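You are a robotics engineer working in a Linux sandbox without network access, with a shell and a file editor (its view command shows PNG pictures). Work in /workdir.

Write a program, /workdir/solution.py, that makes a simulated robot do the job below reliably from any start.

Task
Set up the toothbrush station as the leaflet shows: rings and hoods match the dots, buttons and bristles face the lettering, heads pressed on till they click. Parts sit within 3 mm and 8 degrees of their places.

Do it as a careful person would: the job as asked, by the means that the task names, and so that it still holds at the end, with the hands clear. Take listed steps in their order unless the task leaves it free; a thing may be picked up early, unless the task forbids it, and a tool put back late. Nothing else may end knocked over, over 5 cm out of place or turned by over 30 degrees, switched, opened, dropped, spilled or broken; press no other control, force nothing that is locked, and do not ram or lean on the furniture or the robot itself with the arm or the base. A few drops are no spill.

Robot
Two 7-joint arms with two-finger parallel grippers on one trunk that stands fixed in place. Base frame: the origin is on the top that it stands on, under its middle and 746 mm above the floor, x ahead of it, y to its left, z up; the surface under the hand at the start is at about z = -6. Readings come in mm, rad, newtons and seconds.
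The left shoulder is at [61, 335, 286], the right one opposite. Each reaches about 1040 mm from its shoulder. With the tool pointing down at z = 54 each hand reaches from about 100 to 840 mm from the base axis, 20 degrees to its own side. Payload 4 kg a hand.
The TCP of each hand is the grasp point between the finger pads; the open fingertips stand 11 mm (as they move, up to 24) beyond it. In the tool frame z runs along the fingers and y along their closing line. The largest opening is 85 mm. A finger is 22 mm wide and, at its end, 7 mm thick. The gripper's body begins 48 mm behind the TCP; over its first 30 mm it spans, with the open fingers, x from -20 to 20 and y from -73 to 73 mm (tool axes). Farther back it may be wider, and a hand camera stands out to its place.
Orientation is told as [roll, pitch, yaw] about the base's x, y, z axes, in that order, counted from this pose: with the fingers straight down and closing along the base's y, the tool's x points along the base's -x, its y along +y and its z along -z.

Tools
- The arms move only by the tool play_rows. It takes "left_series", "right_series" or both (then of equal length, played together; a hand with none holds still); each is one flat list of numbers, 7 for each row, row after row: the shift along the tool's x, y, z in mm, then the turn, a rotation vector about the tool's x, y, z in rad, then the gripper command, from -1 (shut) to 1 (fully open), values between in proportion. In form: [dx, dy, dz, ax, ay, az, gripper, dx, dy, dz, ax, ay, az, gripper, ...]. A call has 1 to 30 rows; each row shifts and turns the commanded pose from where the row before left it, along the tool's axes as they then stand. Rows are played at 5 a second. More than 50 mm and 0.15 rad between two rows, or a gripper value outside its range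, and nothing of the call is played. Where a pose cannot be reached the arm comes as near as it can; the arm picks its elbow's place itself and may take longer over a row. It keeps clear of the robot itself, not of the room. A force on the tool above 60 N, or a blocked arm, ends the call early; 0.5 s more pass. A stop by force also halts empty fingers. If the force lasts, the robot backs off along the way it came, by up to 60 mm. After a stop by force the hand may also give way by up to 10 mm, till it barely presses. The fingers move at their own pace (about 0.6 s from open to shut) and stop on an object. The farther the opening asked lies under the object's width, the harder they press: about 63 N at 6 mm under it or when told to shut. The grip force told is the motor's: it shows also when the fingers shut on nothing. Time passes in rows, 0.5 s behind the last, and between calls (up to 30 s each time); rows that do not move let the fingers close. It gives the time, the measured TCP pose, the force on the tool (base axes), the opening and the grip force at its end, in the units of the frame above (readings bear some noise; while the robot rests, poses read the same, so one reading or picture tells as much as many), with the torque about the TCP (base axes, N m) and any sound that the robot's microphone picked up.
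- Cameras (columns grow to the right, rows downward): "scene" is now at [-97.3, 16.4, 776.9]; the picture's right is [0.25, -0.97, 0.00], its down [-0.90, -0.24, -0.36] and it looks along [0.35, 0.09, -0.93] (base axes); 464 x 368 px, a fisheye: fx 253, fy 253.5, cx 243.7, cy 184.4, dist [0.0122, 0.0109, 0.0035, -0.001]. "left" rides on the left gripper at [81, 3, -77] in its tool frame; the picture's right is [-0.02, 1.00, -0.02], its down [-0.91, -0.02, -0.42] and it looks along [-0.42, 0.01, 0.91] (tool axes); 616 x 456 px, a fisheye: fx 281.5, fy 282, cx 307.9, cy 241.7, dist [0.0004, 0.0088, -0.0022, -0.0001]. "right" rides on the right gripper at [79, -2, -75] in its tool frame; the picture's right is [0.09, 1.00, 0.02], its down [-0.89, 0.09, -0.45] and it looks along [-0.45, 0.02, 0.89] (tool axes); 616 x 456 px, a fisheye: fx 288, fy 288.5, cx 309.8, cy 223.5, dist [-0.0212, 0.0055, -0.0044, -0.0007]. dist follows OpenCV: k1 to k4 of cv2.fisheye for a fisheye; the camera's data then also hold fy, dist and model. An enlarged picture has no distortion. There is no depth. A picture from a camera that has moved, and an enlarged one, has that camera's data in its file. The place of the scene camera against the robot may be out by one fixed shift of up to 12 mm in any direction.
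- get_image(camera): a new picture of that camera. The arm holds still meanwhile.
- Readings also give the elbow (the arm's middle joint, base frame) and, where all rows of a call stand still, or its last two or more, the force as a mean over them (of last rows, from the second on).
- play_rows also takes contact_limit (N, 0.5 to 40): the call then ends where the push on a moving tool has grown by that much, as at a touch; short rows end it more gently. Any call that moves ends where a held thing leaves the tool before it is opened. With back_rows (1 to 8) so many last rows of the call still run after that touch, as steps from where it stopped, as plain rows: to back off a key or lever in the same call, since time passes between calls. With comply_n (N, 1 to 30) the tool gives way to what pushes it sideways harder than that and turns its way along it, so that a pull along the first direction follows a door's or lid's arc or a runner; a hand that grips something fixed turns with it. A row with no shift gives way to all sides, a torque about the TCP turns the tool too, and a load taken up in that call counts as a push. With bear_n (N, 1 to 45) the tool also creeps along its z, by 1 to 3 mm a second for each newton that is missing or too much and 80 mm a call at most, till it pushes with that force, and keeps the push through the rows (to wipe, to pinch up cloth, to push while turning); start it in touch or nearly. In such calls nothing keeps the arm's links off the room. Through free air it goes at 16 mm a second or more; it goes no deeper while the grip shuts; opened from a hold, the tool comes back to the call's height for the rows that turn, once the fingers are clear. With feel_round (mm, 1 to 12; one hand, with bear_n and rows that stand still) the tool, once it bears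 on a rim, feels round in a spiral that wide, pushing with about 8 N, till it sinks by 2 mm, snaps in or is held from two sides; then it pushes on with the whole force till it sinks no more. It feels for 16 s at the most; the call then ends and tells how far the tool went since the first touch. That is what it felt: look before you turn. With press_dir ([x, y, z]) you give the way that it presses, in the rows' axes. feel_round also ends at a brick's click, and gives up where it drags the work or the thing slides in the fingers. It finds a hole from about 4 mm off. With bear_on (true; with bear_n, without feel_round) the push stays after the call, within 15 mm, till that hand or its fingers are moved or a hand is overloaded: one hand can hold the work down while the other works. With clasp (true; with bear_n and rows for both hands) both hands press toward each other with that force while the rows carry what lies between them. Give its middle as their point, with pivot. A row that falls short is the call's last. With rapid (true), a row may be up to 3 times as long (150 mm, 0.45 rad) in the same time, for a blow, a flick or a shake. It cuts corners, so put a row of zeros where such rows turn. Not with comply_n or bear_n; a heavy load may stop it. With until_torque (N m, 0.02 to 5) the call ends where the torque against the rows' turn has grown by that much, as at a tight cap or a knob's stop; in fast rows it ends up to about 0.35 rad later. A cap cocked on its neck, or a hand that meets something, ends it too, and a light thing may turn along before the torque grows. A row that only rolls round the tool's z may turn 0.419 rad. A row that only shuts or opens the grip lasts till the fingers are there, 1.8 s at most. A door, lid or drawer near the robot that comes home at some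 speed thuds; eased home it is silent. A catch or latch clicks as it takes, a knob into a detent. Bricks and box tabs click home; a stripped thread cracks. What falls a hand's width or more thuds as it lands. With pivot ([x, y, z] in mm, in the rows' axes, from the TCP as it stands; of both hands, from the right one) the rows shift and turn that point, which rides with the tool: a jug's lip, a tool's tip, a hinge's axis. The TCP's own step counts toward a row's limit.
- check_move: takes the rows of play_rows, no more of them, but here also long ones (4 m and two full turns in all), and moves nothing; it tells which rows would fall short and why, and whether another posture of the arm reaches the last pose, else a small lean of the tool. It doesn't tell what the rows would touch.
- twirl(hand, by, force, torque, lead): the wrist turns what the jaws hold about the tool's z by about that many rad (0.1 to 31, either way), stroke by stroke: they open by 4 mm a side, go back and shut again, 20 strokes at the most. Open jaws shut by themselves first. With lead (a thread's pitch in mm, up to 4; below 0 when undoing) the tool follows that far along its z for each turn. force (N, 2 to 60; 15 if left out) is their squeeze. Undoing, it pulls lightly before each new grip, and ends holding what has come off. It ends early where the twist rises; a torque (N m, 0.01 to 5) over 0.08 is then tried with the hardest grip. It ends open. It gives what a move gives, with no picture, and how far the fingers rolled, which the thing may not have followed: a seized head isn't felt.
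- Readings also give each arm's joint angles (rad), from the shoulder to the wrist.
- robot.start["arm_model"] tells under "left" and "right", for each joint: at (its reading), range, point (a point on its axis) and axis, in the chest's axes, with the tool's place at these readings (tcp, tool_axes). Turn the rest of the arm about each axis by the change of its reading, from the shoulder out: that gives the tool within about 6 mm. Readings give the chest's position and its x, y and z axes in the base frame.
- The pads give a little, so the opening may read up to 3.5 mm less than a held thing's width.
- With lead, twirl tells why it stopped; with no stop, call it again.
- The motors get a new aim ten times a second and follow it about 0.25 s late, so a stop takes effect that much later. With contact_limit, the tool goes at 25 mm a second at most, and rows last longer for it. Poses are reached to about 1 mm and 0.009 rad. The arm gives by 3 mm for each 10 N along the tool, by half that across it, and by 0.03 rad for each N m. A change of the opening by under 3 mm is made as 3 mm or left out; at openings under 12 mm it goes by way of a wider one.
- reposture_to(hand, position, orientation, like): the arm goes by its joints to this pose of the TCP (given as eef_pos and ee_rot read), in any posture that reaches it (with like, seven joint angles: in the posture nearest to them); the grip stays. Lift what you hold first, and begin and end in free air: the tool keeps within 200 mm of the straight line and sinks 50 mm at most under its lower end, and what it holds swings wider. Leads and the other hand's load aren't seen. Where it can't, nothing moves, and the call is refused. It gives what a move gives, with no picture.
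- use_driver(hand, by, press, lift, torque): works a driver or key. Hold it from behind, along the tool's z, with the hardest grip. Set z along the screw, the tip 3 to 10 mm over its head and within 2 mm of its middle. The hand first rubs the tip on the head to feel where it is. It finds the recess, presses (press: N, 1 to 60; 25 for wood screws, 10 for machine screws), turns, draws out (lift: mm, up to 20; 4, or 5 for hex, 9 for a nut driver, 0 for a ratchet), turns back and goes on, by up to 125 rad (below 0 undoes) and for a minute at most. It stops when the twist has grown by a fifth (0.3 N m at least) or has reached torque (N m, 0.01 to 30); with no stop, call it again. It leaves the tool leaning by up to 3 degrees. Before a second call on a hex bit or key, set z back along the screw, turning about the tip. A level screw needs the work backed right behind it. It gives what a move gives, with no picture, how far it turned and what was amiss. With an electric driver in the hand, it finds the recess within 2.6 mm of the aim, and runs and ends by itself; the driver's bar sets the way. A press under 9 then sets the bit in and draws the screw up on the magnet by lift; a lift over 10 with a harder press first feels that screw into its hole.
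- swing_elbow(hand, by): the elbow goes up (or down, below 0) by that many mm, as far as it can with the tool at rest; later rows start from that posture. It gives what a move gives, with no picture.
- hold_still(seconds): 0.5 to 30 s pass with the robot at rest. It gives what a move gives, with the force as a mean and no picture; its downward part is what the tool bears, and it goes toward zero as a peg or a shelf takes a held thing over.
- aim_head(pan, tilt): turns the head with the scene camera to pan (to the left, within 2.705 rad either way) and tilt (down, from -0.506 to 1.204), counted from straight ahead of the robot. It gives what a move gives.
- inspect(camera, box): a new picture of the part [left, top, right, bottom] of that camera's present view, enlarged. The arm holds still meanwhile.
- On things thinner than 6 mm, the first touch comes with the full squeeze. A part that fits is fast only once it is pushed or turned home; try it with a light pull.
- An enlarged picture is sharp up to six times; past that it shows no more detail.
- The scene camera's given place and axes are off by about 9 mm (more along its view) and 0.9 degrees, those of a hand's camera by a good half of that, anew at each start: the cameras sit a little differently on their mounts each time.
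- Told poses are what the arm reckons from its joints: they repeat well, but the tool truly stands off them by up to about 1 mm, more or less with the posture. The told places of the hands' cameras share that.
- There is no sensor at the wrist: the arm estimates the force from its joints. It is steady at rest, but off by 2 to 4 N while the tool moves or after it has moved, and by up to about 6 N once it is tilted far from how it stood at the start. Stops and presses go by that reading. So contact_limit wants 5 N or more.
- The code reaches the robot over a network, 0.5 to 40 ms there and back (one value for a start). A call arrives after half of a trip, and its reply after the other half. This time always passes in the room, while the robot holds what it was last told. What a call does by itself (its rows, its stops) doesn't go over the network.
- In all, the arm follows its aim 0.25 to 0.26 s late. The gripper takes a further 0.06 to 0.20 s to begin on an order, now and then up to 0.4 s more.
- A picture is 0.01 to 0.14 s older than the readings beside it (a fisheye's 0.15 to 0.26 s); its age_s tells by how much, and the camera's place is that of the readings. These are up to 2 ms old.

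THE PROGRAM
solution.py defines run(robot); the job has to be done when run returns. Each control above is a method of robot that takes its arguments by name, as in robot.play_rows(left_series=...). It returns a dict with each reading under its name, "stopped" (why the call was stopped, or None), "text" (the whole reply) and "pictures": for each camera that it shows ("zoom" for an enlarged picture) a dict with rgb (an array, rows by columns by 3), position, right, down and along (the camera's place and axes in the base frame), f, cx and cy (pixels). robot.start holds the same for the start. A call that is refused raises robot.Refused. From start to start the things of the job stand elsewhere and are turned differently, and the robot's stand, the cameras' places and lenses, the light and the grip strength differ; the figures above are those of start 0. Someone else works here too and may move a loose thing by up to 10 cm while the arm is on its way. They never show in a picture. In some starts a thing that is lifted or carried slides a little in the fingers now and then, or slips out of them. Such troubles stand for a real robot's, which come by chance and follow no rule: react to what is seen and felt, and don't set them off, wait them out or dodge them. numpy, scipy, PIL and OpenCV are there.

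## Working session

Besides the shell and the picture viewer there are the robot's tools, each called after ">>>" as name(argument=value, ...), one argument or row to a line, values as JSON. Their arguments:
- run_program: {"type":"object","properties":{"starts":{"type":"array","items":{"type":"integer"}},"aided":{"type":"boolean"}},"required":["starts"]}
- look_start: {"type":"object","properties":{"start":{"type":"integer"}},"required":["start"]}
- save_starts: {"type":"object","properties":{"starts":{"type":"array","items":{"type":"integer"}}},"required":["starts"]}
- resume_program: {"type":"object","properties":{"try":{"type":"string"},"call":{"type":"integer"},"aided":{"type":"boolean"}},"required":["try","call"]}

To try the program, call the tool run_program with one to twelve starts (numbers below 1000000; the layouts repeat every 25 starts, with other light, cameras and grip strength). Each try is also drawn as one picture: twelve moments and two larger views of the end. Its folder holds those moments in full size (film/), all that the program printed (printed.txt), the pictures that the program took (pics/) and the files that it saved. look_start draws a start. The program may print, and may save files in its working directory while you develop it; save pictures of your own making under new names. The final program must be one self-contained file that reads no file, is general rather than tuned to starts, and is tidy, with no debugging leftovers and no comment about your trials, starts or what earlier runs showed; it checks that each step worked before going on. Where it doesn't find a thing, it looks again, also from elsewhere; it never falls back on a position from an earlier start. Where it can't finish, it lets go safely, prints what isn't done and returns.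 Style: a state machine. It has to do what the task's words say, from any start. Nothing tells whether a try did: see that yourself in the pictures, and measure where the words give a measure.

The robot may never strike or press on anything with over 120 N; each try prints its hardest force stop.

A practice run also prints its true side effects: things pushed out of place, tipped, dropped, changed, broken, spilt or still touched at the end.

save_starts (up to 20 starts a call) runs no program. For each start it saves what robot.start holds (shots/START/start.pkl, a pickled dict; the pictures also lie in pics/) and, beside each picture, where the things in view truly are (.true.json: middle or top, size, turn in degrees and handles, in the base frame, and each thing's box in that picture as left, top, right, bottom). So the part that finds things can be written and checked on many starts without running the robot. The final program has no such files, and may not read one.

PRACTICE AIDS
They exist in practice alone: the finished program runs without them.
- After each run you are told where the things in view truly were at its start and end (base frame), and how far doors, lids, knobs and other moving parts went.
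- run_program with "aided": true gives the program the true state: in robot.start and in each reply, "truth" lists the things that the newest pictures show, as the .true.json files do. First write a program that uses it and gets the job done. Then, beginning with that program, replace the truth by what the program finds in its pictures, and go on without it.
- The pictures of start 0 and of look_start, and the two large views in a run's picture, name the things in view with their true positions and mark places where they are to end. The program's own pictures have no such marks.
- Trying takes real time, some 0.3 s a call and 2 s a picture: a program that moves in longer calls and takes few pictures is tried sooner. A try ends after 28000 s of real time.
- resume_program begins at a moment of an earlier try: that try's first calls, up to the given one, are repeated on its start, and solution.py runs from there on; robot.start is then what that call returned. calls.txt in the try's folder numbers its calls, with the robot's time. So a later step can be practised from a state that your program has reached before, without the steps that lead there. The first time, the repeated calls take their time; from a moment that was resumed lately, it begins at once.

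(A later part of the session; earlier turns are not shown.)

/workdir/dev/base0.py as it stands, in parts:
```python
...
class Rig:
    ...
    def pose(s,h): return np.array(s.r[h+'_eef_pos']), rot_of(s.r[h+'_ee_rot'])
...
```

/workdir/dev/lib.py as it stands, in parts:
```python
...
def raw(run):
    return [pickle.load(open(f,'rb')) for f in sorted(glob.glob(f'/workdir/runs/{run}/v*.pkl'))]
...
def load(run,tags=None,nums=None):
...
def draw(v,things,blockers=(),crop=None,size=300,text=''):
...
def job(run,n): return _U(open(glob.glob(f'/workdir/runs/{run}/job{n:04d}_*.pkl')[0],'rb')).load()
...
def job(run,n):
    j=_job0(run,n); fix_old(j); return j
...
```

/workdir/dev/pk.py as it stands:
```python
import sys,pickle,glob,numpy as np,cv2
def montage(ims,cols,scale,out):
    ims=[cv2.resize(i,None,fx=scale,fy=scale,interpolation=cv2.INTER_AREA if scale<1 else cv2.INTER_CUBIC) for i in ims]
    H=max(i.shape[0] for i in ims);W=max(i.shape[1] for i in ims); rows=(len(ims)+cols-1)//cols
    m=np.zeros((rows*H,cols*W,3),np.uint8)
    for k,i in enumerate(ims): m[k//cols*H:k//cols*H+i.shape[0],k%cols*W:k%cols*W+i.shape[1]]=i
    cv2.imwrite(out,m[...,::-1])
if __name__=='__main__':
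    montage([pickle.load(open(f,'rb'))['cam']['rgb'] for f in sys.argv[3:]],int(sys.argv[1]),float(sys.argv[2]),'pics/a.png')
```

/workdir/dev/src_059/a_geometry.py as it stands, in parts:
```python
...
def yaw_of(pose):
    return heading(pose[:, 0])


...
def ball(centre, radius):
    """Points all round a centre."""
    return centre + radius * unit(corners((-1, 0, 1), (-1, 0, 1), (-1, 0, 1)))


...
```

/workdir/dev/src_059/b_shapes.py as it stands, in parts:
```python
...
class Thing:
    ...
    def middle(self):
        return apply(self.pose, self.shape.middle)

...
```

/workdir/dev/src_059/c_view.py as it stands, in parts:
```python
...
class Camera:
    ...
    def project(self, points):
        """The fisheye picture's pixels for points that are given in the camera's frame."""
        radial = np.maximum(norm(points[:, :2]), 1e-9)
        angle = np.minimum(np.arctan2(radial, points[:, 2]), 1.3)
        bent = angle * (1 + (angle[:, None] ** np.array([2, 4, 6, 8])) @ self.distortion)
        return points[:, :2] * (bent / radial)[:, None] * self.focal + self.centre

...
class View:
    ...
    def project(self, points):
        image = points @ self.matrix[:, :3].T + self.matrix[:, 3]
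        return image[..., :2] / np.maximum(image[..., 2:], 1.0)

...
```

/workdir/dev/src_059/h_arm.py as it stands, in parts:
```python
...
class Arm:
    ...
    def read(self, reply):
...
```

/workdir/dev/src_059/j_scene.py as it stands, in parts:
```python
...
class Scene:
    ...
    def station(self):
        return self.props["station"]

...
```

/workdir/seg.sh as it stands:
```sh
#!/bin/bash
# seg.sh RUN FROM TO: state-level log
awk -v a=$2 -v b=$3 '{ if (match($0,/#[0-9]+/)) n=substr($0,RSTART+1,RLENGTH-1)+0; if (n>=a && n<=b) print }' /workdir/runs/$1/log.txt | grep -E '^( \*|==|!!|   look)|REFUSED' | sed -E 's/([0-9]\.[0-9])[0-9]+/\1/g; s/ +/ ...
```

>>> run_program(
  starts=[100,101,102,103,104,105],
)

```text
start 100: the program ran to its end; ended at 1408 s after 908 calls; force stops 0; side effects: none; picture: runs/059_start100/film.png
truly, at the start (base frame, mm): toothbrush handle middle [209.0, 358.0, 83.0], turned -160.0 degrees; red ring middle [340.0, -335.0, 9.0], turned -38.0 degrees; red hood middle [236.0, -459.0, 9.0], turned 20.0 degrees; toothbrush handle middle [197.0, 301.0, 83.0], turned -134.0 degrees; yellow ring middle [325.0, -243.0, -1.0], turned -124.0 degrees; yellow hood middle [392.0, -116.0, 9.0], turned -3.0 degrees; toothbrush handle middle [185.0, 245.0, 83.0], turned 80.0 degrees; green ring middle [553.0, -370.0, -1.0], turned 92.0 degrees; green hood middle [377.0, -485.0, 19.0], turned 141.0 degrees; toothbrush handle middle [173.0, 189.0, 83.0], turned 46.0 degrees; blue ring middle [174.0, -69.0, -1.0], turned -101.0 degrees; blue hood middle [148.0, -384.0, 9.0], turned 66.0 degrees; rinsing beaker middle [390.0, 494.0, 35.0], turned 147.0 degrees; rinsing beaker middle [364.0, 268.0, 35.0], turned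 -56.0 degrees; floss tray middle [20.0, -139.0, 12.0], turned 104.0 degrees; sand timer middle [437.0, 9.0, 31.0], turned -126.0 degrees
truly, at the end (base frame, mm): toothbrush handle middle [326.0, 15.0, 90.0], turned -94.0 degrees; red ring middle [327.0, 66.0, 143.0], turned -14.0 degrees; red hood middle [323.0, 66.0, 216.0], turned 87.0 degrees; toothbrush handle middle [327.0, 66.0, 90.0], turned -94.0 degrees; yellow ring middle [326.0, 14.0, 143.0], turned -8.0 degrees; yellow hood middle [321.0, 16.0, 216.0], turned 87.0 degrees; toothbrush handle middle [322.0, -37.0, 90.0], turned -94.0 degrees; green ring middle [322.0, -37.0, 143.0], turned 149.0 degrees; green hood middle [318.0, -36.0, 216.0], turned -93.0 degrees; toothbrush handle middle [320.0, -88.0, 90.0], turned -93.0 degrees; blue ring middle [320.0, -88.0, 143.0], turned -104.0 degrees; blue hood middle [315.0, -87.0, 216.0], turned -93.0 degrees; rinsing beaker middle [303.0, 129.0, 47.0], turned 84.0 degrees; rinsing beaker middle [287.0, -149.0, 47.0], turned -105.0 degrees; floss tray middle [258.0, 22.0, 24.0], turned -93.0 degrees; sand timer middle [253.0, -82.0, 44.0], turned -114.0 degrees
The toothbrush station is set up.

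start 101: the program ran to its end; ended at 1750 s after 1051 calls; force stops 0; side effects: none; picture: runs/059_start101/film.png
truly, at the start (base frame, mm): toothbrush handle middle [320.0, 260.0, 85.0], turned 82.0 degrees; red ring middle [362.0, -560.0, 2.0], turned -165.0 degrees; red hood middle [388.0, -364.0, 12.0], turned 164.0 degrees; toothbrush handle middle [312.0, 204.0, 85.0], turned 28.0 degrees; toothbrush handle middle [305.0, 148.0, 85.0], turned -5.0 degrees; green hood middle [389.0, -228.0, 12.0], turned -145.0 degrees; toothbrush handle middle [297.0, 92.0, 85.0], turned 82.0 degrees; blue ring middle [394.0, -425.0, 2.0], turned -150.0 degrees; blue hood middle [199.0, -358.0, 12.0], turned 49.0 degrees; rinsing beaker middle [437.0, 271.0, 37.0], turned -148.0 degrees; rinsing beaker middle [390.0, 73.0, 37.0], turned -105.0 degrees; floss tray middle [409.0, -485.0, 15.0], turned -158.0 degrees; sand timer middle [411.0, 176.0, 34.0], turned -159.0 degrees; brush head middle [277.0, -417.0, 47.0], turned -78.0 degrees; brush head middle [270.0, -446.0, 47.0], turned -102.0 degrees; brush head middle [249.0, -503.0, 47.0], turned -88.0 degrees
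truly, at the end (base frame, mm): 
Not in place: blue hood

start 102: the program ran to its end; ended at 1406 s after 887 calls; force stops 0; side effects: none; picture: runs/059_start102/film.png
truly, at the start (base frame, mm): toothbrush handle middle [305.0, 289.0, 74.0], turned 81.0 degrees; red ring middle [331.0, -489.0, -6.0], turned -156.0 degrees; red hood middle [203.0, -540.0, 4.0], turned 17.0 degrees; toothbrush handle middle [294.0, 236.0, 74.0], turned 137.0 degrees; yellow ring middle [411.0, -443.0, -6.0], turned 136.0 degrees; yellow hood middle [74.0, -473.0, 4.0], turned -148.0 degrees; toothbrush handle middle [282.0, 183.0, 74.0], turned -90.0 degrees; green ring middle [194.0, -445.0, 4.0], turned 46.0 degrees; green hood middle [188.0, -486.0, 14.0], turned 91.0 degrees; toothbrush handle middle [271.0, 130.0, 74.0], turned -153.0 degrees; blue ring middle [361.0, -181.0, -6.0], turned -76.0 degrees; blue hood middle [355.0, -272.0, 4.0], turned -108.0 degrees; rinsing beaker middle [431.0, 212.0, 28.0], turned 45.0 degrees; rinsing beaker middle [402.0, 94.0, 28.0], turned 86.0 degrees; floss tray middle [334.0, -403.0, 7.0], turned -109.0 degrees; sand timer middle [115.0, 122.0, 25.0], turned 36.0 degrees
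truly, at the end (base frame, mm): toothbrush handle middle [310.0, -20.0, 80.0], turned -101.0 degrees; red ring middle [311.0, -19.0, 130.0], turned -79.0 degrees; red hood middle [306.0, -19.0, 199.0], turned 78.0 degrees; toothbrush handle middle [280.0, -161.0, 80.0], turned -102.0 degrees; yellow ring middle [300.0, -66.0, 130.0], turned -159.0 degrees; yellow hood middle [296.0, -67.0, 199.0], turned 79.0 degrees; toothbrush handle middle [300.0, -67.0, 80.0], turned -101.0 degrees; green ring middle [290.0, -115.0, 130.0], turned 155.0 degrees; green hood middle [286.0, -113.0, 199.0], turned -102.0 degrees; toothbrush handle middle [290.0, -114.0, 80.0], turned -101.0 degrees; blue ring middle [280.0, -162.0, 130.0], turned -43.0 degrees; blue hood middle [276.0, -160.0, 199.0], turned -101.0 degrees; rinsing beaker middle [294.0, 43.0, 40.0], turned 3.0 degrees; rinsing beaker middle [243.0, -214.0, 40.0], turned 59.0 degrees; floss tray middle [239.0, -50.0, 18.0], turned -102.0 degrees; sand timer middle [219.0, -147.0, 37.0], turned 99.0 degrees
The toothbrush station is set up.

start 103: the program ran to its end; ended at 2622 s after 1432 calls; force stops 0; side effects: none; picture: runs/059_start103/film.png
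truly, at the start (base frame, mm): toothbrush handle middle [270.0, 347.0, 78.0], turned 2.0 degrees; red ring middle [385.0, -374.0, 2.0], turned -33.0 degrees; red hood middle [125.0, -417.0, 11.0], turned -162.0 degrees; toothbrush handle middle [261.0, 296.0, 78.0], turned -14.0 degrees; yellow ring middle [405.0, -512.0, 2.0], turned -131.0 degrees; yellow hood middle [241.0, -332.0, 21.0], turned -86.0 degrees; toothbrush handle middle [252.0, 244.0, 78.0], turned -177.0 degrees; green ring middle [515.0, -394.0, 2.0], turned 11.0 degrees; green hood middle [108.0, -139.0, 11.0], turned 119.0 degrees; toothbrush handle middle [242.0, 193.0, 78.0], turned -19.0 degrees; blue ring middle [323.0, -556.0, 2.0], turned 160.0 degrees; blue hood middle [377.0, -324.0, 11.0], turned -83.0 degrees; rinsing beaker middle [103.0, 224.0, 34.0], turned 131.0 degrees; rinsing beaker middle [351.0, 235.0, 34.0], turned -23.0 degrees; floss tray middle [11.0, -199.0, 14.0], turned -109.0 degrees; sand timer middle [456.0, 294.0, 31.0], turned -102.0 degrees
truly, at the end (base frame, mm): toothbrush handle middle [300.0, -39.0, 84.0], turned -100.0 degrees; red ring middle [308.0, 7.0, 132.0], turned 50.0 degrees; red hood middle [303.0, 8.0, 198.0], turned -99.0 degrees; toothbrush handle middle [284.0, -131.0, 84.0], turned -99.0 degrees; yellow ring middle [300.0, -39.0, 132.0], turned -52.0 degrees; yellow hood middle [295.0, -39.0, 198.0], turned 80.0 degrees; toothbrush handle middle [292.0, -85.0, 84.0], turned -100.0 degrees; green ring middle [292.0, -85.0, 132.0], turned 76.0 degrees; green hood middle [288.0, -84.0, 198.0], turned -99.0 degrees; toothbrush handle middle [307.0, 7.0, 84.0], turned -100.0 degrees; blue ring middle [284.0, -131.0, 132.0], turned -106.0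 degrees; blue hood middle [280.0, -130.0, 198.0], turned 81.0 degrees; rinsing beaker middle [290.0, 65.0, 45.0], turned -103.0 degrees; rinsing beaker middle [250.0, -182.0, 45.0], turned -77.0 degrees; floss tray middle [240.0, -24.0, 25.0], turned -99.0 degrees; sand timer middle [225.0, -119.0, 42.0], turned -171.0 degrees
The toothbrush station is set up.

start 104: the program ran to its end; ended at 1193 s after 788 calls; force stops 0; side effects: none; picture: runs/059_start104/film.png
truly, at the start (base frame, mm): toothbrush handle middle [98.0, 222.0, 77.0], turned 8.0 degrees; red ring middle [336.0, -242.0, 9.0], turned -92.0 degrees; red hood middle [238.0, -189.0, 9.0], turned 84.0 degrees; toothbrush handle middle [106.0, 169.0, 77.0], turned 79.0 degrees; yellow ring middle [551.0, -448.0, -1.0], turned 106.0 degrees; yellow hood middle [291.0, -500.0, 9.0], turned 144.0 degrees; toothbrush handle middle [115.0, 116.0, 77.0], turned 109.0 degrees; green ring middle [605.0, -335.0, -1.0], turned -129.0 degrees; green hood middle [204.0, -11.0, 9.0], turned -19.0 degrees; toothbrush handle middle [123.0, 63.0, 78.0], turned -49.0 degrees; blue ring middle [200.0, -365.0, -1.0], turned 138.0 degrees; blue hood middle [385.0, -507.0, 9.0], turned 37.0 degrees; rinsing beaker middle [205.0, 350.0, 32.0], turned -82.0 degrees; rinsing beaker middle [298.0, 319.0, 32.0], turned 3.0 degrees; floss tray middle [508.0, -284.0, 11.0], turned -12.0 degrees; sand timer middle [418.0, -61.0, 29.0], turned -75.0 degrees
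truly, at the end (base frame, mm): toothbrush handle middle [322.0, 44.0, 83.0], turned -79.0 degrees; red ring middle [321.0, 44.0, 133.0], turned -107.0 degrees; red hood middle [319.0, 43.0, 201.0], turned 101.0 degrees; toothbrush handle middle [331.0, -3.0, 83.0], turned -80.0 degrees; yellow ring middle [331.0, -3.0, 133.0], turned -168.0 degrees; yellow hood middle [327.0, -4.0, 200.0], turned -79.0 degrees; toothbrush handle middle [340.0, -50.0, 83.0], turned -80.0 degrees; green ring middle [339.0, -50.0, 133.0], turned -60.0 degrees; green hood middle [336.0, -51.0, 201.0], turned -79.0 degrees; toothbrush handle middle [348.0, -96.0, 83.0], turned -80.0 degrees; blue ring middle [348.0, -97.0, 133.0], turned 58.0 degrees; blue hood middle [344.0, -97.0, 200.0], turned 100.0 degrees; rinsing beaker middle [286.0, 95.0, 44.0], turned 109.0 degrees; rinsing beaker middle [333.0, -158.0, 44.0], turned -166.0 degrees; floss tray middle [270.0, -9.0, 23.0], turned 100.0 degrees; sand timer middle [287.0, -105.0, 41.0], turned -65.0 degrees
The toothbrush station is set up.

start 105: the program ran to its end; ended at 1317 s after 826 calls; force stops 0; side effects: none; picture: runs/059_start105/film.png
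truly, at the start (base frame, mm): toothbrush handle middle [261.0, 445.0, 76.0], turned 113.0 degrees; red ring middle [430.0, -172.0, -1.0], turned 175.0 degrees; red hood middle [301.0, -441.0, 18.0], turned -30.0 degrees; toothbrush handle middle [268.0, 393.0, 76.0], turned 128.0 degrees; yellow ring middle [303.0, -228.0, 8.0], turned -179.0 degrees; yellow hood middle [212.0, -359.0, 8.0], turned -1.0 degrees; toothbrush handle middle [275.0, 340.0, 76.0], turned 82.0 degrees; green ring middle [191.0, -268.0, -1.0], turned -49.0 degrees; green hood middle [205.0, -457.0, 8.0], turned 105.0 degrees; toothbrush handle middle [282.0, 288.0, 76.0], turned -170.0 degrees; blue ring middle [377.0, -227.0, 8.0], turned -78.0 degrees; blue hood middle [223.0, -258.0, 4.0], turned 176.0 degrees; rinsing beaker middle [433.0, 489.0, 31.0], turned 42.0 degrees; rinsing beaker middle [338.0, 422.0, 31.0], turned -20.0 degrees; floss tray middle [505.0, -220.0, 11.0], turned -101.0 degrees; sand timer middle [179.0, -16.0, 29.0], turned 127.0 degrees
truly, at the end (base frame, mm): toothbrush handle middle [308.0, 93.0, 82.0], turned -86.0 degrees; red ring middle [308.0, 92.0, 131.0], turned -158.0 degrees; red hood middle [305.0, 92.0, 198.0], turned 94.0 degrees; toothbrush handle middle [310.0, 45.0, 82.0], turned -87.0 degrees; yellow ring middle [310.0, 46.0, 131.0], turned -145.0 degrees; yellow hood middle [306.0, 46.0, 198.0], turned 93.0 degrees; toothbrush handle middle [314.0, -1.0, 82.0], turned -86.0 degrees; green ring middle [314.0, -1.0, 131.0], turned -136.0 degrees; green hood middle [310.0, -2.0, 198.0], turned 94.0 degrees; toothbrush handle middle [317.0, -48.0, 82.0], turned -86.0 degrees; blue ring middle [316.0, -48.0, 131.0], turned -156.0 degrees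; blue hood middle [313.0, -49.0, 198.0], turned -86.0 degrees; rinsing beaker middle [278.0, 148.0, 43.0], turned -29.0 degrees; rinsing beaker middle [293.0, -106.0, 43.0], turned -157.0 degrees; floss tray middle [248.0, 46.0, 22.0], turned -87.0 degrees; sand timer middle [255.0, -50.0, 40.0], turned 101.0 degrees
The toothbrush station is set up.
```

```bash
cd /workdir && python rep.py 059 1500; grep -c leant runs/059_start*/log.txt | tr '\n' ' '
```

```text
## 059_start100
DET#145 tray r30; BAD handle[ 0 0 -0] -8/0; DET#730 head r19; wall 1346 cpu 185
## 059_start101
== #410 handle WRENCH left cost 11 tilt 0 0 w 23 38 grasp [ 0 -0 142] (311 204 3 | 33/0) cpu 1; approach>SEARCH#494; found handle (298 199 3 | 73/0); approach>SEARCH#572; found handle (295 255 3 | 95/0)
SLIP carry#689; found green ring (96 -512 -2 | 0/0); REFUSED reposture_to it found no way there; nothing moved
SLIP carry#932; found blue hood (447 -167 26 | 162/180); approach>CHOOSE#954; choose>SEARCH#1017; found blue hood (447 -167 26 | 162/180); choose>SEARCH#1032; found blue hood (447 -167 26 | 162/180); wall 1559 cpu 203
## 059_start102
BAD handle[ 0 0 -0 ] -6/0; approach>CHOOSE#784x2; DET#806 yellow hood r22; approach>CHOOSE#833; grasp>SEARCH#842; found yellow hood (432 -448 -1 | -91/89); wall 1348 cpu 182
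## 059_start103
DET#156 tray r26; == #379 handle WRENCH left cost 12 tilt 0 0 w 24 38 grasp [ 0 3 110] (270 346 3 | 0/0) cpu 0
SLIP carry#550; found handle (161 3 12 | 138/90); DET#799 handle l35; approach>SEARCH#805; found handle (94 -39 11 | 136/90); DET#833 handle l43; DET#881 handle r25; insert>AIM#949x5; DET#1177 head r23
SLIP carry#1205; found head (419 -377 5 | -95/92); approach>SEARCH#1224; found blue hood (360 -294 -2 | 124/0); DET#1266 head r38; DET#1286 head r25; wall 2393 cpu 508
## 059_start104
SLIP carry#502; found red ring (388 -230 4 | 0/0); verify>INSPECT#582; wall 1156 cpu 146
## 059_start105
approach>SEARCH#186; found beaker (428 424 -6 | 0/0); insert>AIM#733; DET#779 blue hood r24; wall 1292 cpu 182
runs/059_start100/log.txt:0 runs/059_start101/log.txt:0 runs/059_start102/log.txt:0 runs/059_start103/log.txt:0 runs/059_start104/log.txt:0 runs/059_start105/log.txt:0 
```

```bash
cd /workdir && ls && wc -l src/*.py && python rep.py 059 2500
```

```text
build.py
calls.sh
dev
lg.sh
mont.py
pics
rep.py
rep.sh
res.sh
runs
seg.sh
shots
solution.py
src
start0
tw.sh
   133 src/a_geometry.py
   165 src/b_shapes.py
   138 src/c_view.py
   107 src/d_station.py
   168 src/e_fit.py
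   244 src/f_find.py
    56 src/g_hand.py
   215 src/h_arm.py
   252 src/i_plan.py
   270 src/j_scene.py
   756 src/k_job.py
  2504 total
## 059_start100
DET#145 tray r30; BAD handle[ 0 0 -0] -8/0; DET#730 head r19; wall 1346 cpu 185
## 059_start101
== #410 handle WRENCH left cost 11 tilt 0 0 w 23 38 grasp [ 0 -0 142] (311 204 3 | 33/0) cpu 1; approach>SEARCH#494; found handle (298 199 3 | 73/0); approach>SEARCH#572; found handle (295 255 3 | 95/0)
SLIP carry#689; found green ring (96 -512 -2 | 0/0); REFUSED reposture_to it found no way there; nothing moved
SLIP carry#932; found blue hood (447 -167 26 | 162/180); approach>CHOOSE#954; choose>SEARCH#1017; found blue hood (447 -167 26 | 162/180); choose>SEARCH#1032; found blue hood (447 -167 26 | 162/180); wall 1559 cpu 203
## 059_start102
BAD handle[ 0 0 -0 ] -6/0; approach>CHOOSE#784x2; DET#806 yellow hood r22; approach>CHOOSE#833; grasp>SEARCH#842; found yellow hood (432 -448 -1 | -91/89); wall 1348 cpu 182
## 059_start103
DET#156 tray r26; == #379 handle WRENCH left cost 12 tilt 0 0 w 24 38 grasp [ 0 3 110] (270 346 3 | 0/0) cpu 0
SLIP carry#550; found handle (161 3 12 | 138/90); DET#799 handle l35; approach>SEARCH#805; found handle (94 -39 11 | 136/90); DET#833 handle l43; DET#881 handle r25; insert>AIM#949x5; DET#1177 head r23
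SLIP carry#1205; found head (419 -377 5 | -95/92); approach>SEARCH#1224; found blue hood (360 -294 -2 | 124/0); DET#1266 head r38; DET#1286 head r25; wall 2393 cpu 508
## 059_start104
SLIP carry#502; found red ring (388 -230 4 | 0/0); verify>INSPECT#582; wall 1156 cpu 146
## 059_start105
approach>SEARCH#186; found beaker (428 424 -6 | 0/0); insert>AIM#733; DET#779 blue hood r24; wall 1292 cpu 182
```

```bash
cd /workdir && ls runs | tail -8; ls runs/059_start101 | head -30; ls runs/059_start101/film; ./seg.sh 059_start101 915 1040 220; cat dev/lib.py; cat dev/t64.py
```

```text
057_start87
058_start46
059_start100
059_start101
059_start102
059_start103
059_start104
059_start105
calls.txt
film
film.png
job0130_APPROACH.pkl
job0144_INSERT.pkl
job0149_APPROACH.pkl
job0165_INSERT.pkl
job0170_INSPECT.pkl
job0178_APPROACH.pkl
job0178_CHOOSE.pkl
job0193_INSERT.pkl
job0198_APPROACH.pkl
job0214_INSERT.pkl
job0219_INSPECT.pkl
job0231_CHOOSE.pkl
job0231_EXAMINE.pkl
job0263_APPROACH.pkl
job0324_APPROACH.pkl
job0385_APPROACH.pkl
job0405_INSERT.pkl
job0410_WRENCH.pkl
job0463_APPROACH.pkl
job0483_INSERT.pkl
job0488_APPROACH.pkl
job0509_CHOOSE.pkl
job0509_EXAMINE.pkl
job0540_APPROACH.pkl
job0561_INSERT.pkl
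job0566_APPROACH.pkl
job0588_CHOOSE.pkl
00_0s.png
01_47s.png
02_104s.png
03_155s.png
04_265s.png
05_372s.png
06_593s.png
07_828s.png
08_1033s.png
09_1220s.png
10_1501s.png
11_1750s.png
#917 #920  * inspect head OK [-1.3 0.4 0. ] 1.0° lean 0.0° [0.8 0.9 ] 
 * inspect head OK [-0.6 0.4 0. ] -0.6° lean 0.0° [0.7 0.9] 
 * inspect head OK [-1.1 0.0 0. ] 2.5° lean 0.0° [0.8 0.9] 
 * inspect head OK [-0.8 -0.1 0. ] -1.1° lean 0.0° [0.7 0.9] 
== #920 blue hood right cost 14.0 tilt 0.6 0.6 w 19.4 26 grasp [-0. 7.9 27.5] (198.8 -357.7 -2.1 | 51.5° lean 0.0°) cpu 0.3
#924  * track blue hood True [-0.0 0.4 0. ] -1.6° [0.8 0.7] 
#926  * track blue hood True [-0.0 0.0 -0.0] -0.1° [0.9 0.7] 
!! EXC carry #932 Halted ['heard: thud', 'stopped in row 15 (right hand): the held thing left the tool; the commanded pose is now the measured one']
!! recover -> SEARCH #934 blue hood ['blue hood']
#938 #942 #946 #950 !! found blue hood (447.8 -167.4 26.8 | 162.3° lean 180.0°) 
== #950 green hood right cost 7.8 tilt 0.0 0.0 w 22.6 37 grasp [ 0. 0. 30.1] (389.4 -228.0 -2.3 | 34.6° lean 0.0°) cpu 0.4
#954  * track green hood True [ 3.8 -4.0 -0.0] -15.8° [0.8 0.7] 
!! approach -> CHOOSE #954 green hood []
== #954 green hood right cost 8.6 tilt 0.0 0.0 w 19.4 33 grasp [-0. 0. 30.2] (393.3 -232.1 -2.3 | 18.8° lean 0.0°) cpu 0.4
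#956  * track green hood True [-0.1 0.1 0.0] -2.1° [0.8 0.7] 
#958  * track green hood True [ 0.0 -0.0 0.0] -0.1° [0.9 0.8] 
#966 #967  * aim green hood foot [ 0.0 0.3 -0.0] rot [-0.0 0.4 -0.0] [0.8 0.4] goal [-0.1 -0.7 0.0]
 * insert green hood [-0.3 0.3 -0.2] RELEASE clicks 0
#972  * track green hood True [-0.0 0.2 -0.0] 0.6° [0.9 0.8] 
== #972 yellow hood right cost 11.5 tilt 0.2 0.2 w 19.4 33 grasp [-0. 3.2 29.8] (150.4 -523.2 7.7 | 51.1° lean 0.0°) cpu 0.3
#976  * track yellow hood True [-0.2 -0.2 -0.0] 1.2° [0.8 0.8 ] 
#978  * track yellow hood True [ 0.0 -0. 0.0] -0.0° [0.9 0.9] 
#986 #987  * aim yellow hood foot [0.2 0.2 0.1] rot [-0.0 0.2 -0.0] [0.8 0.6] goal [ 0.4 -0.6 0.0]
 * insert yellow hood [ 0.0 0.7 -0.7] RELEASE clicks 0
#992  * track yellow hood True [-0.8 0.4 -0.0] 0.6° [0.9 0.6] 
== #992 red hood right cost 8.9 tilt 0.0 0.0 w 19.4 33 grasp [-0. 0. 30.2] (388.2 -363.7 -2.3 | 165.0° lean 0.0°) cpu 0.3
#994  * track red hood True [-0.0 -0.1 0.0] -1.8° [0.8 0.6] 
#996  * track red hood True [0.0 0. 0. ] 0.0° [0.8 0.7] 
#1004 #1005  * aim red hood foot [ 0.4 0.4 -0.1 ] rot [ 0.2 0.7 -0.2 ] [0.8 0.1] goal [ 0.4 -0.8 0.0]
 * insert red hood [ 0.2 0.0 -0.3] RELEASE clicks 0
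#1010  * track red hood True [ 0.0 0.5 -0.0] 0.2° [0.9 0.7] 
#1014 #1017  * inspect green hood OK [0.9 0.0 0. ] 2.8° lean 0.0° [0.7 0.8] 
 * inspect yellow hood OK [0.3 0.3 0. ] 2.5° lean 0.0° [0.8 0.6] 
 * inspect red hood OK [ 1.5 0.4 -0. ] -0.8° lean 0.0° [0.8 0.7] 
!! choose -> SEARCH #1017 None ['blue hood']
#1021 #1024 #1028 #1032 !! found blue hood (447.9 -167.6 26.8 | 162.5° lean 180.0°) 
!! choose -> SEARCH #1032 None ['blue hood']
#1036 #1040 import glob,pickle,sys,time
sys.path.insert(0,'/workdir/dev')
for _f in sorted(glob.glob('/workdir/src/*.py')): exec(compile(open(_f).read(),_f,'exec'))
from pk import montage
np.set_printoptions(precision=2,suppress=True,linewidth=200)
def raw(run):
    return [pickle.load(open(f,'rb')) for f in sorted(glob.glob(f'/workdir/runs/{run}/v*.pkl'))]
def survey(i):
    V=raw(f'007_start{i}')[:36]; cams={}
    for v in V:
        if 'dist' in v['cam']: cams.setdefault(v['hand'],Camera(v['hand'],v['cam']))
    views=[]
    for v in V:
        if 'dist' not in v['cam']:
            w=View(cams[v['hand']],v['cam']); w.tag=v['tag']; w.read=v['read']; views.append(w)
    truth={}
    for v in V:
        for t in v['truth']: truth[(t['name'],tuple(np.round(np.array(t['centre'])/6)))]=t
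    T=[]
    for t in truth.values():
        if not any(u['name']==t['name'] and norm(np.array(u['centre'])-t['centre'])<4 for u in T): T.append(t)
    return cams,views,T
_C={}
def load(run,tags=None,nums=None):
    out=[]
    for f in sorted(glob.glob(f'/workdir/runs/{run}/v*.pkl')):
        n=int(f[-8:-4])
        if nums is not None and n not in nums: continue
        d=pickle.load(open(f,'rb'))
        if tags is not None and not any(t in d['tag'] for t in tags): continue
        d['cam']['rgb']=cv2.imdecode(d['cam']['rgb'],1)
        c=Camera.__new__(Camera); c.name=d['hand']; c.correction=d['correction']; c.white=d['white']; c.bias=d.get('bias',np.zeros(3))
        v=View(c,d['cam'],[s.moved(d['pose']) for s in (PALM,*finger_solids(round(d['opening'])))]); v.raw=d['cam']['rgb']; v.tag=d['tag']; v.number=n; v.truth=d['truth']; v.tool=d['pose']; v.opening=d['opening']; out.append(v)
    return out
def label(im,t):
    im=np.ascontiguousarray(im); cv2.putText(im,t,(5,24),0,0.8,(255,255,0),2); return im
def gain(im): return np.clip(im*(200/np.percentile(im,99)),0,255).astype(np.uint8)
def draw(v,things,blockers=(),crop=None,size=300,text=''):
    im=gain(v.raw); k=1; o=np.zeros(2)
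    if crop is not None:
        u=v.project(crop); c=(u.min(0)+u.max(0))/2; h=np.ptp(u,axis=0).max()*0.6+6; k=size/(2*h); o=c-h
    else: k=size/im.shape[0]
    im=cv2.warpAffine(v.raw,np.array([[k,0,-o[0]*k],[0,k,-o[1]*k]]),(size,size),flags=cv2.INTER_LINEAR); im=gain(im)
    for t in things:
        e=contour(t,v,blockers)
        for u,p in zip((v.project(e.points)-o)*k,e.painted): cv2.circle(im,tuple((u*8).round().astype(int).tolist()),6,(255,0,255) if p else(0,255,255),-1,cv2.LINE_AA,3)
    cv2.putText(im,text,(3,14),0,0.45,(255,255,0),1); return im
def tpose(t): return standing([t['centre'][0],t['centre'][1],t['foot_top_z'][0]],np.radians(t['yaw']))@shift((0,1.75*('head' in t['name']),0))
def tthing(t,s):
    w=t['name'].split(); return Thing(w[-1],s,tpose(t),w[0] if w[-1] in('ring','hood') else None)
def tri(obs):
    A=np.zeros((3,3)); b=np.zeros(3)
    for v,u in obs:
        d=unit(v.pose[:3,:3]@np.r_[(np.array(u)-v.centre)/v.focal,1]); M=np.eye(3)-np.outer(d,d); A+=M; b+=M@v.eye
    return np.linalg.solve(A,b)
def onz(v,u,z):
    d=v.pose[:3,:3]@np.r_[(np.array(u)-v.centre)/v.focal,1]; return v.eye+d*(z-v.eye[2])/d[2]
class _U(pickle.Unpickler):
    def persistent_load(s,n): return globals()[n]
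Scene.vacated=[]
def job(run,n): return _U(open(glob.glob(f'/workdir/runs/{run}/job{n:04d}_*.pkl')[0],'rb')).load()
_job0=job
def job(run,n):
    j=_job0(run,n); fix_old(j); return j
def fix_old(j):
    if j.scene and not hasattr(j,'workers'):
        j.workers=j.arms; s=j.scene; s.walls=[]
        c=s.top.centre if hasattr(s,'top') else None
        y=yaw_of(s.station.pose)
        s.lay_top(s.station.pose@shift(Y*60) if c is None else standing((*c,s.table),y+wrap(heading(s.top.axes[:,0])-y,QUARTER)))
        for a in j.arms: a.walls=s.walls
exec(open('lib.py').read())
import os
j=job('057_start46',1017); sc=j.scene
ring=[p for p in sc.parts if str(p)=='yellow ring'][0]; lf=sc.props['leaflet']
print(apply(inverse(lf.pose),ring.middle),lf.scale,lf.pose[:3,3],np.degrees(yaw_of(lf.pose)))
V=load('057_start46',nums=range(1002,1018))
ims=[draw(v,[ring,lf],crop=ball(ring.middle,110),size=380) for v in V[:3]]
cv2.imwrite('/tmp/a.png',np.hstack(ims)[...,::-1])
```

```bash
cd /workdir/dev && ls ../runs/059_start101/v09[3-5]* ../runs/059_start101/v10[1-4]* | tr '\n' ' ' | sed 's#../runs/059_start101/##g'; ls ../runs/059_start101/job09* ../runs/059_start101/job10*| tr '\n' ' ' | sed 's#../runs/059_start101/##g'; cat > t71.py <<'E'
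exec(open('lib.py').read())
j=job('059_start101',950); sc=j.scene
p=[p for p in sc.parts if str(p)=='blue hood'][0]
for k,v in sc.props.items(): print(k,v.pose[:3,3],np.degrees(yaw_of(v.pose)))
print(sc.station.pose[:3,3],np.degrees(yaw_of(sc.station.pose)),sc.table)
V=load('059_start101',nums=range(934,951))
V=[v for v in V if (lambda u:(u>0).all() and (u<v.raw.shape[1::-1]).all())(v.project(p.middle[None])[0])]
print([v.number for v in V])
ims=[draw(v,[p],crop=ball(p.middle,70),size=380) for v in V[-3:]]
cv2.imwrite('/tmp/a.png',np.hstack(ims)[...,::-1])
E
python t71.py
```

```text
v0938.pkl v0942.pkl v0946.pkl v0950.pkl v0954.pkl v0956.pkl v0958.pkl v1010.pkl v1014.pkl v1017.pkl v1021.pkl v1024.pkl v1028.pkl v1032.pkl v1036.pkl v1040.pkl v1044.pkl v1048.pkl job0910_RELEASE.pkl job0913_INSPECT.pkl job0920_APPROACH.pkl job0920_CHOOSE.pkl job0934_SEARCH.pkl job0950_APPROACH.pkl job0950_CHOOSE.pkl job0954_APPROACH.pkl job0967_INSERT.pkl job0972_APPROACH.pkl job0987_INSERT.pkl job0992_APPROACH.pkl job1005_INSERT.pkl job1010_INSPECT.pkl job1017_CHOOSE.pkl job1017_SEARCH.pkl job1032_CHOOSE.pkl job1032_SEARCH.pkl job1048_CHOOSE.pkl job1048_FINISH.pkl station [ 276.95 -154.57   -2.29] -98.4826812060696
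leaflet [ 459.94 -201.16   -2.29] -96.96516859016862
board [ 219.43 -488.78   -2.29] 90.0
rack [308.86 175.11  -2.29] -92.76930657193986
[ 276.95 -154.57   -2.29] -98.4826812060696 -2.291008159616909
[938, 942, 946, 950]
```

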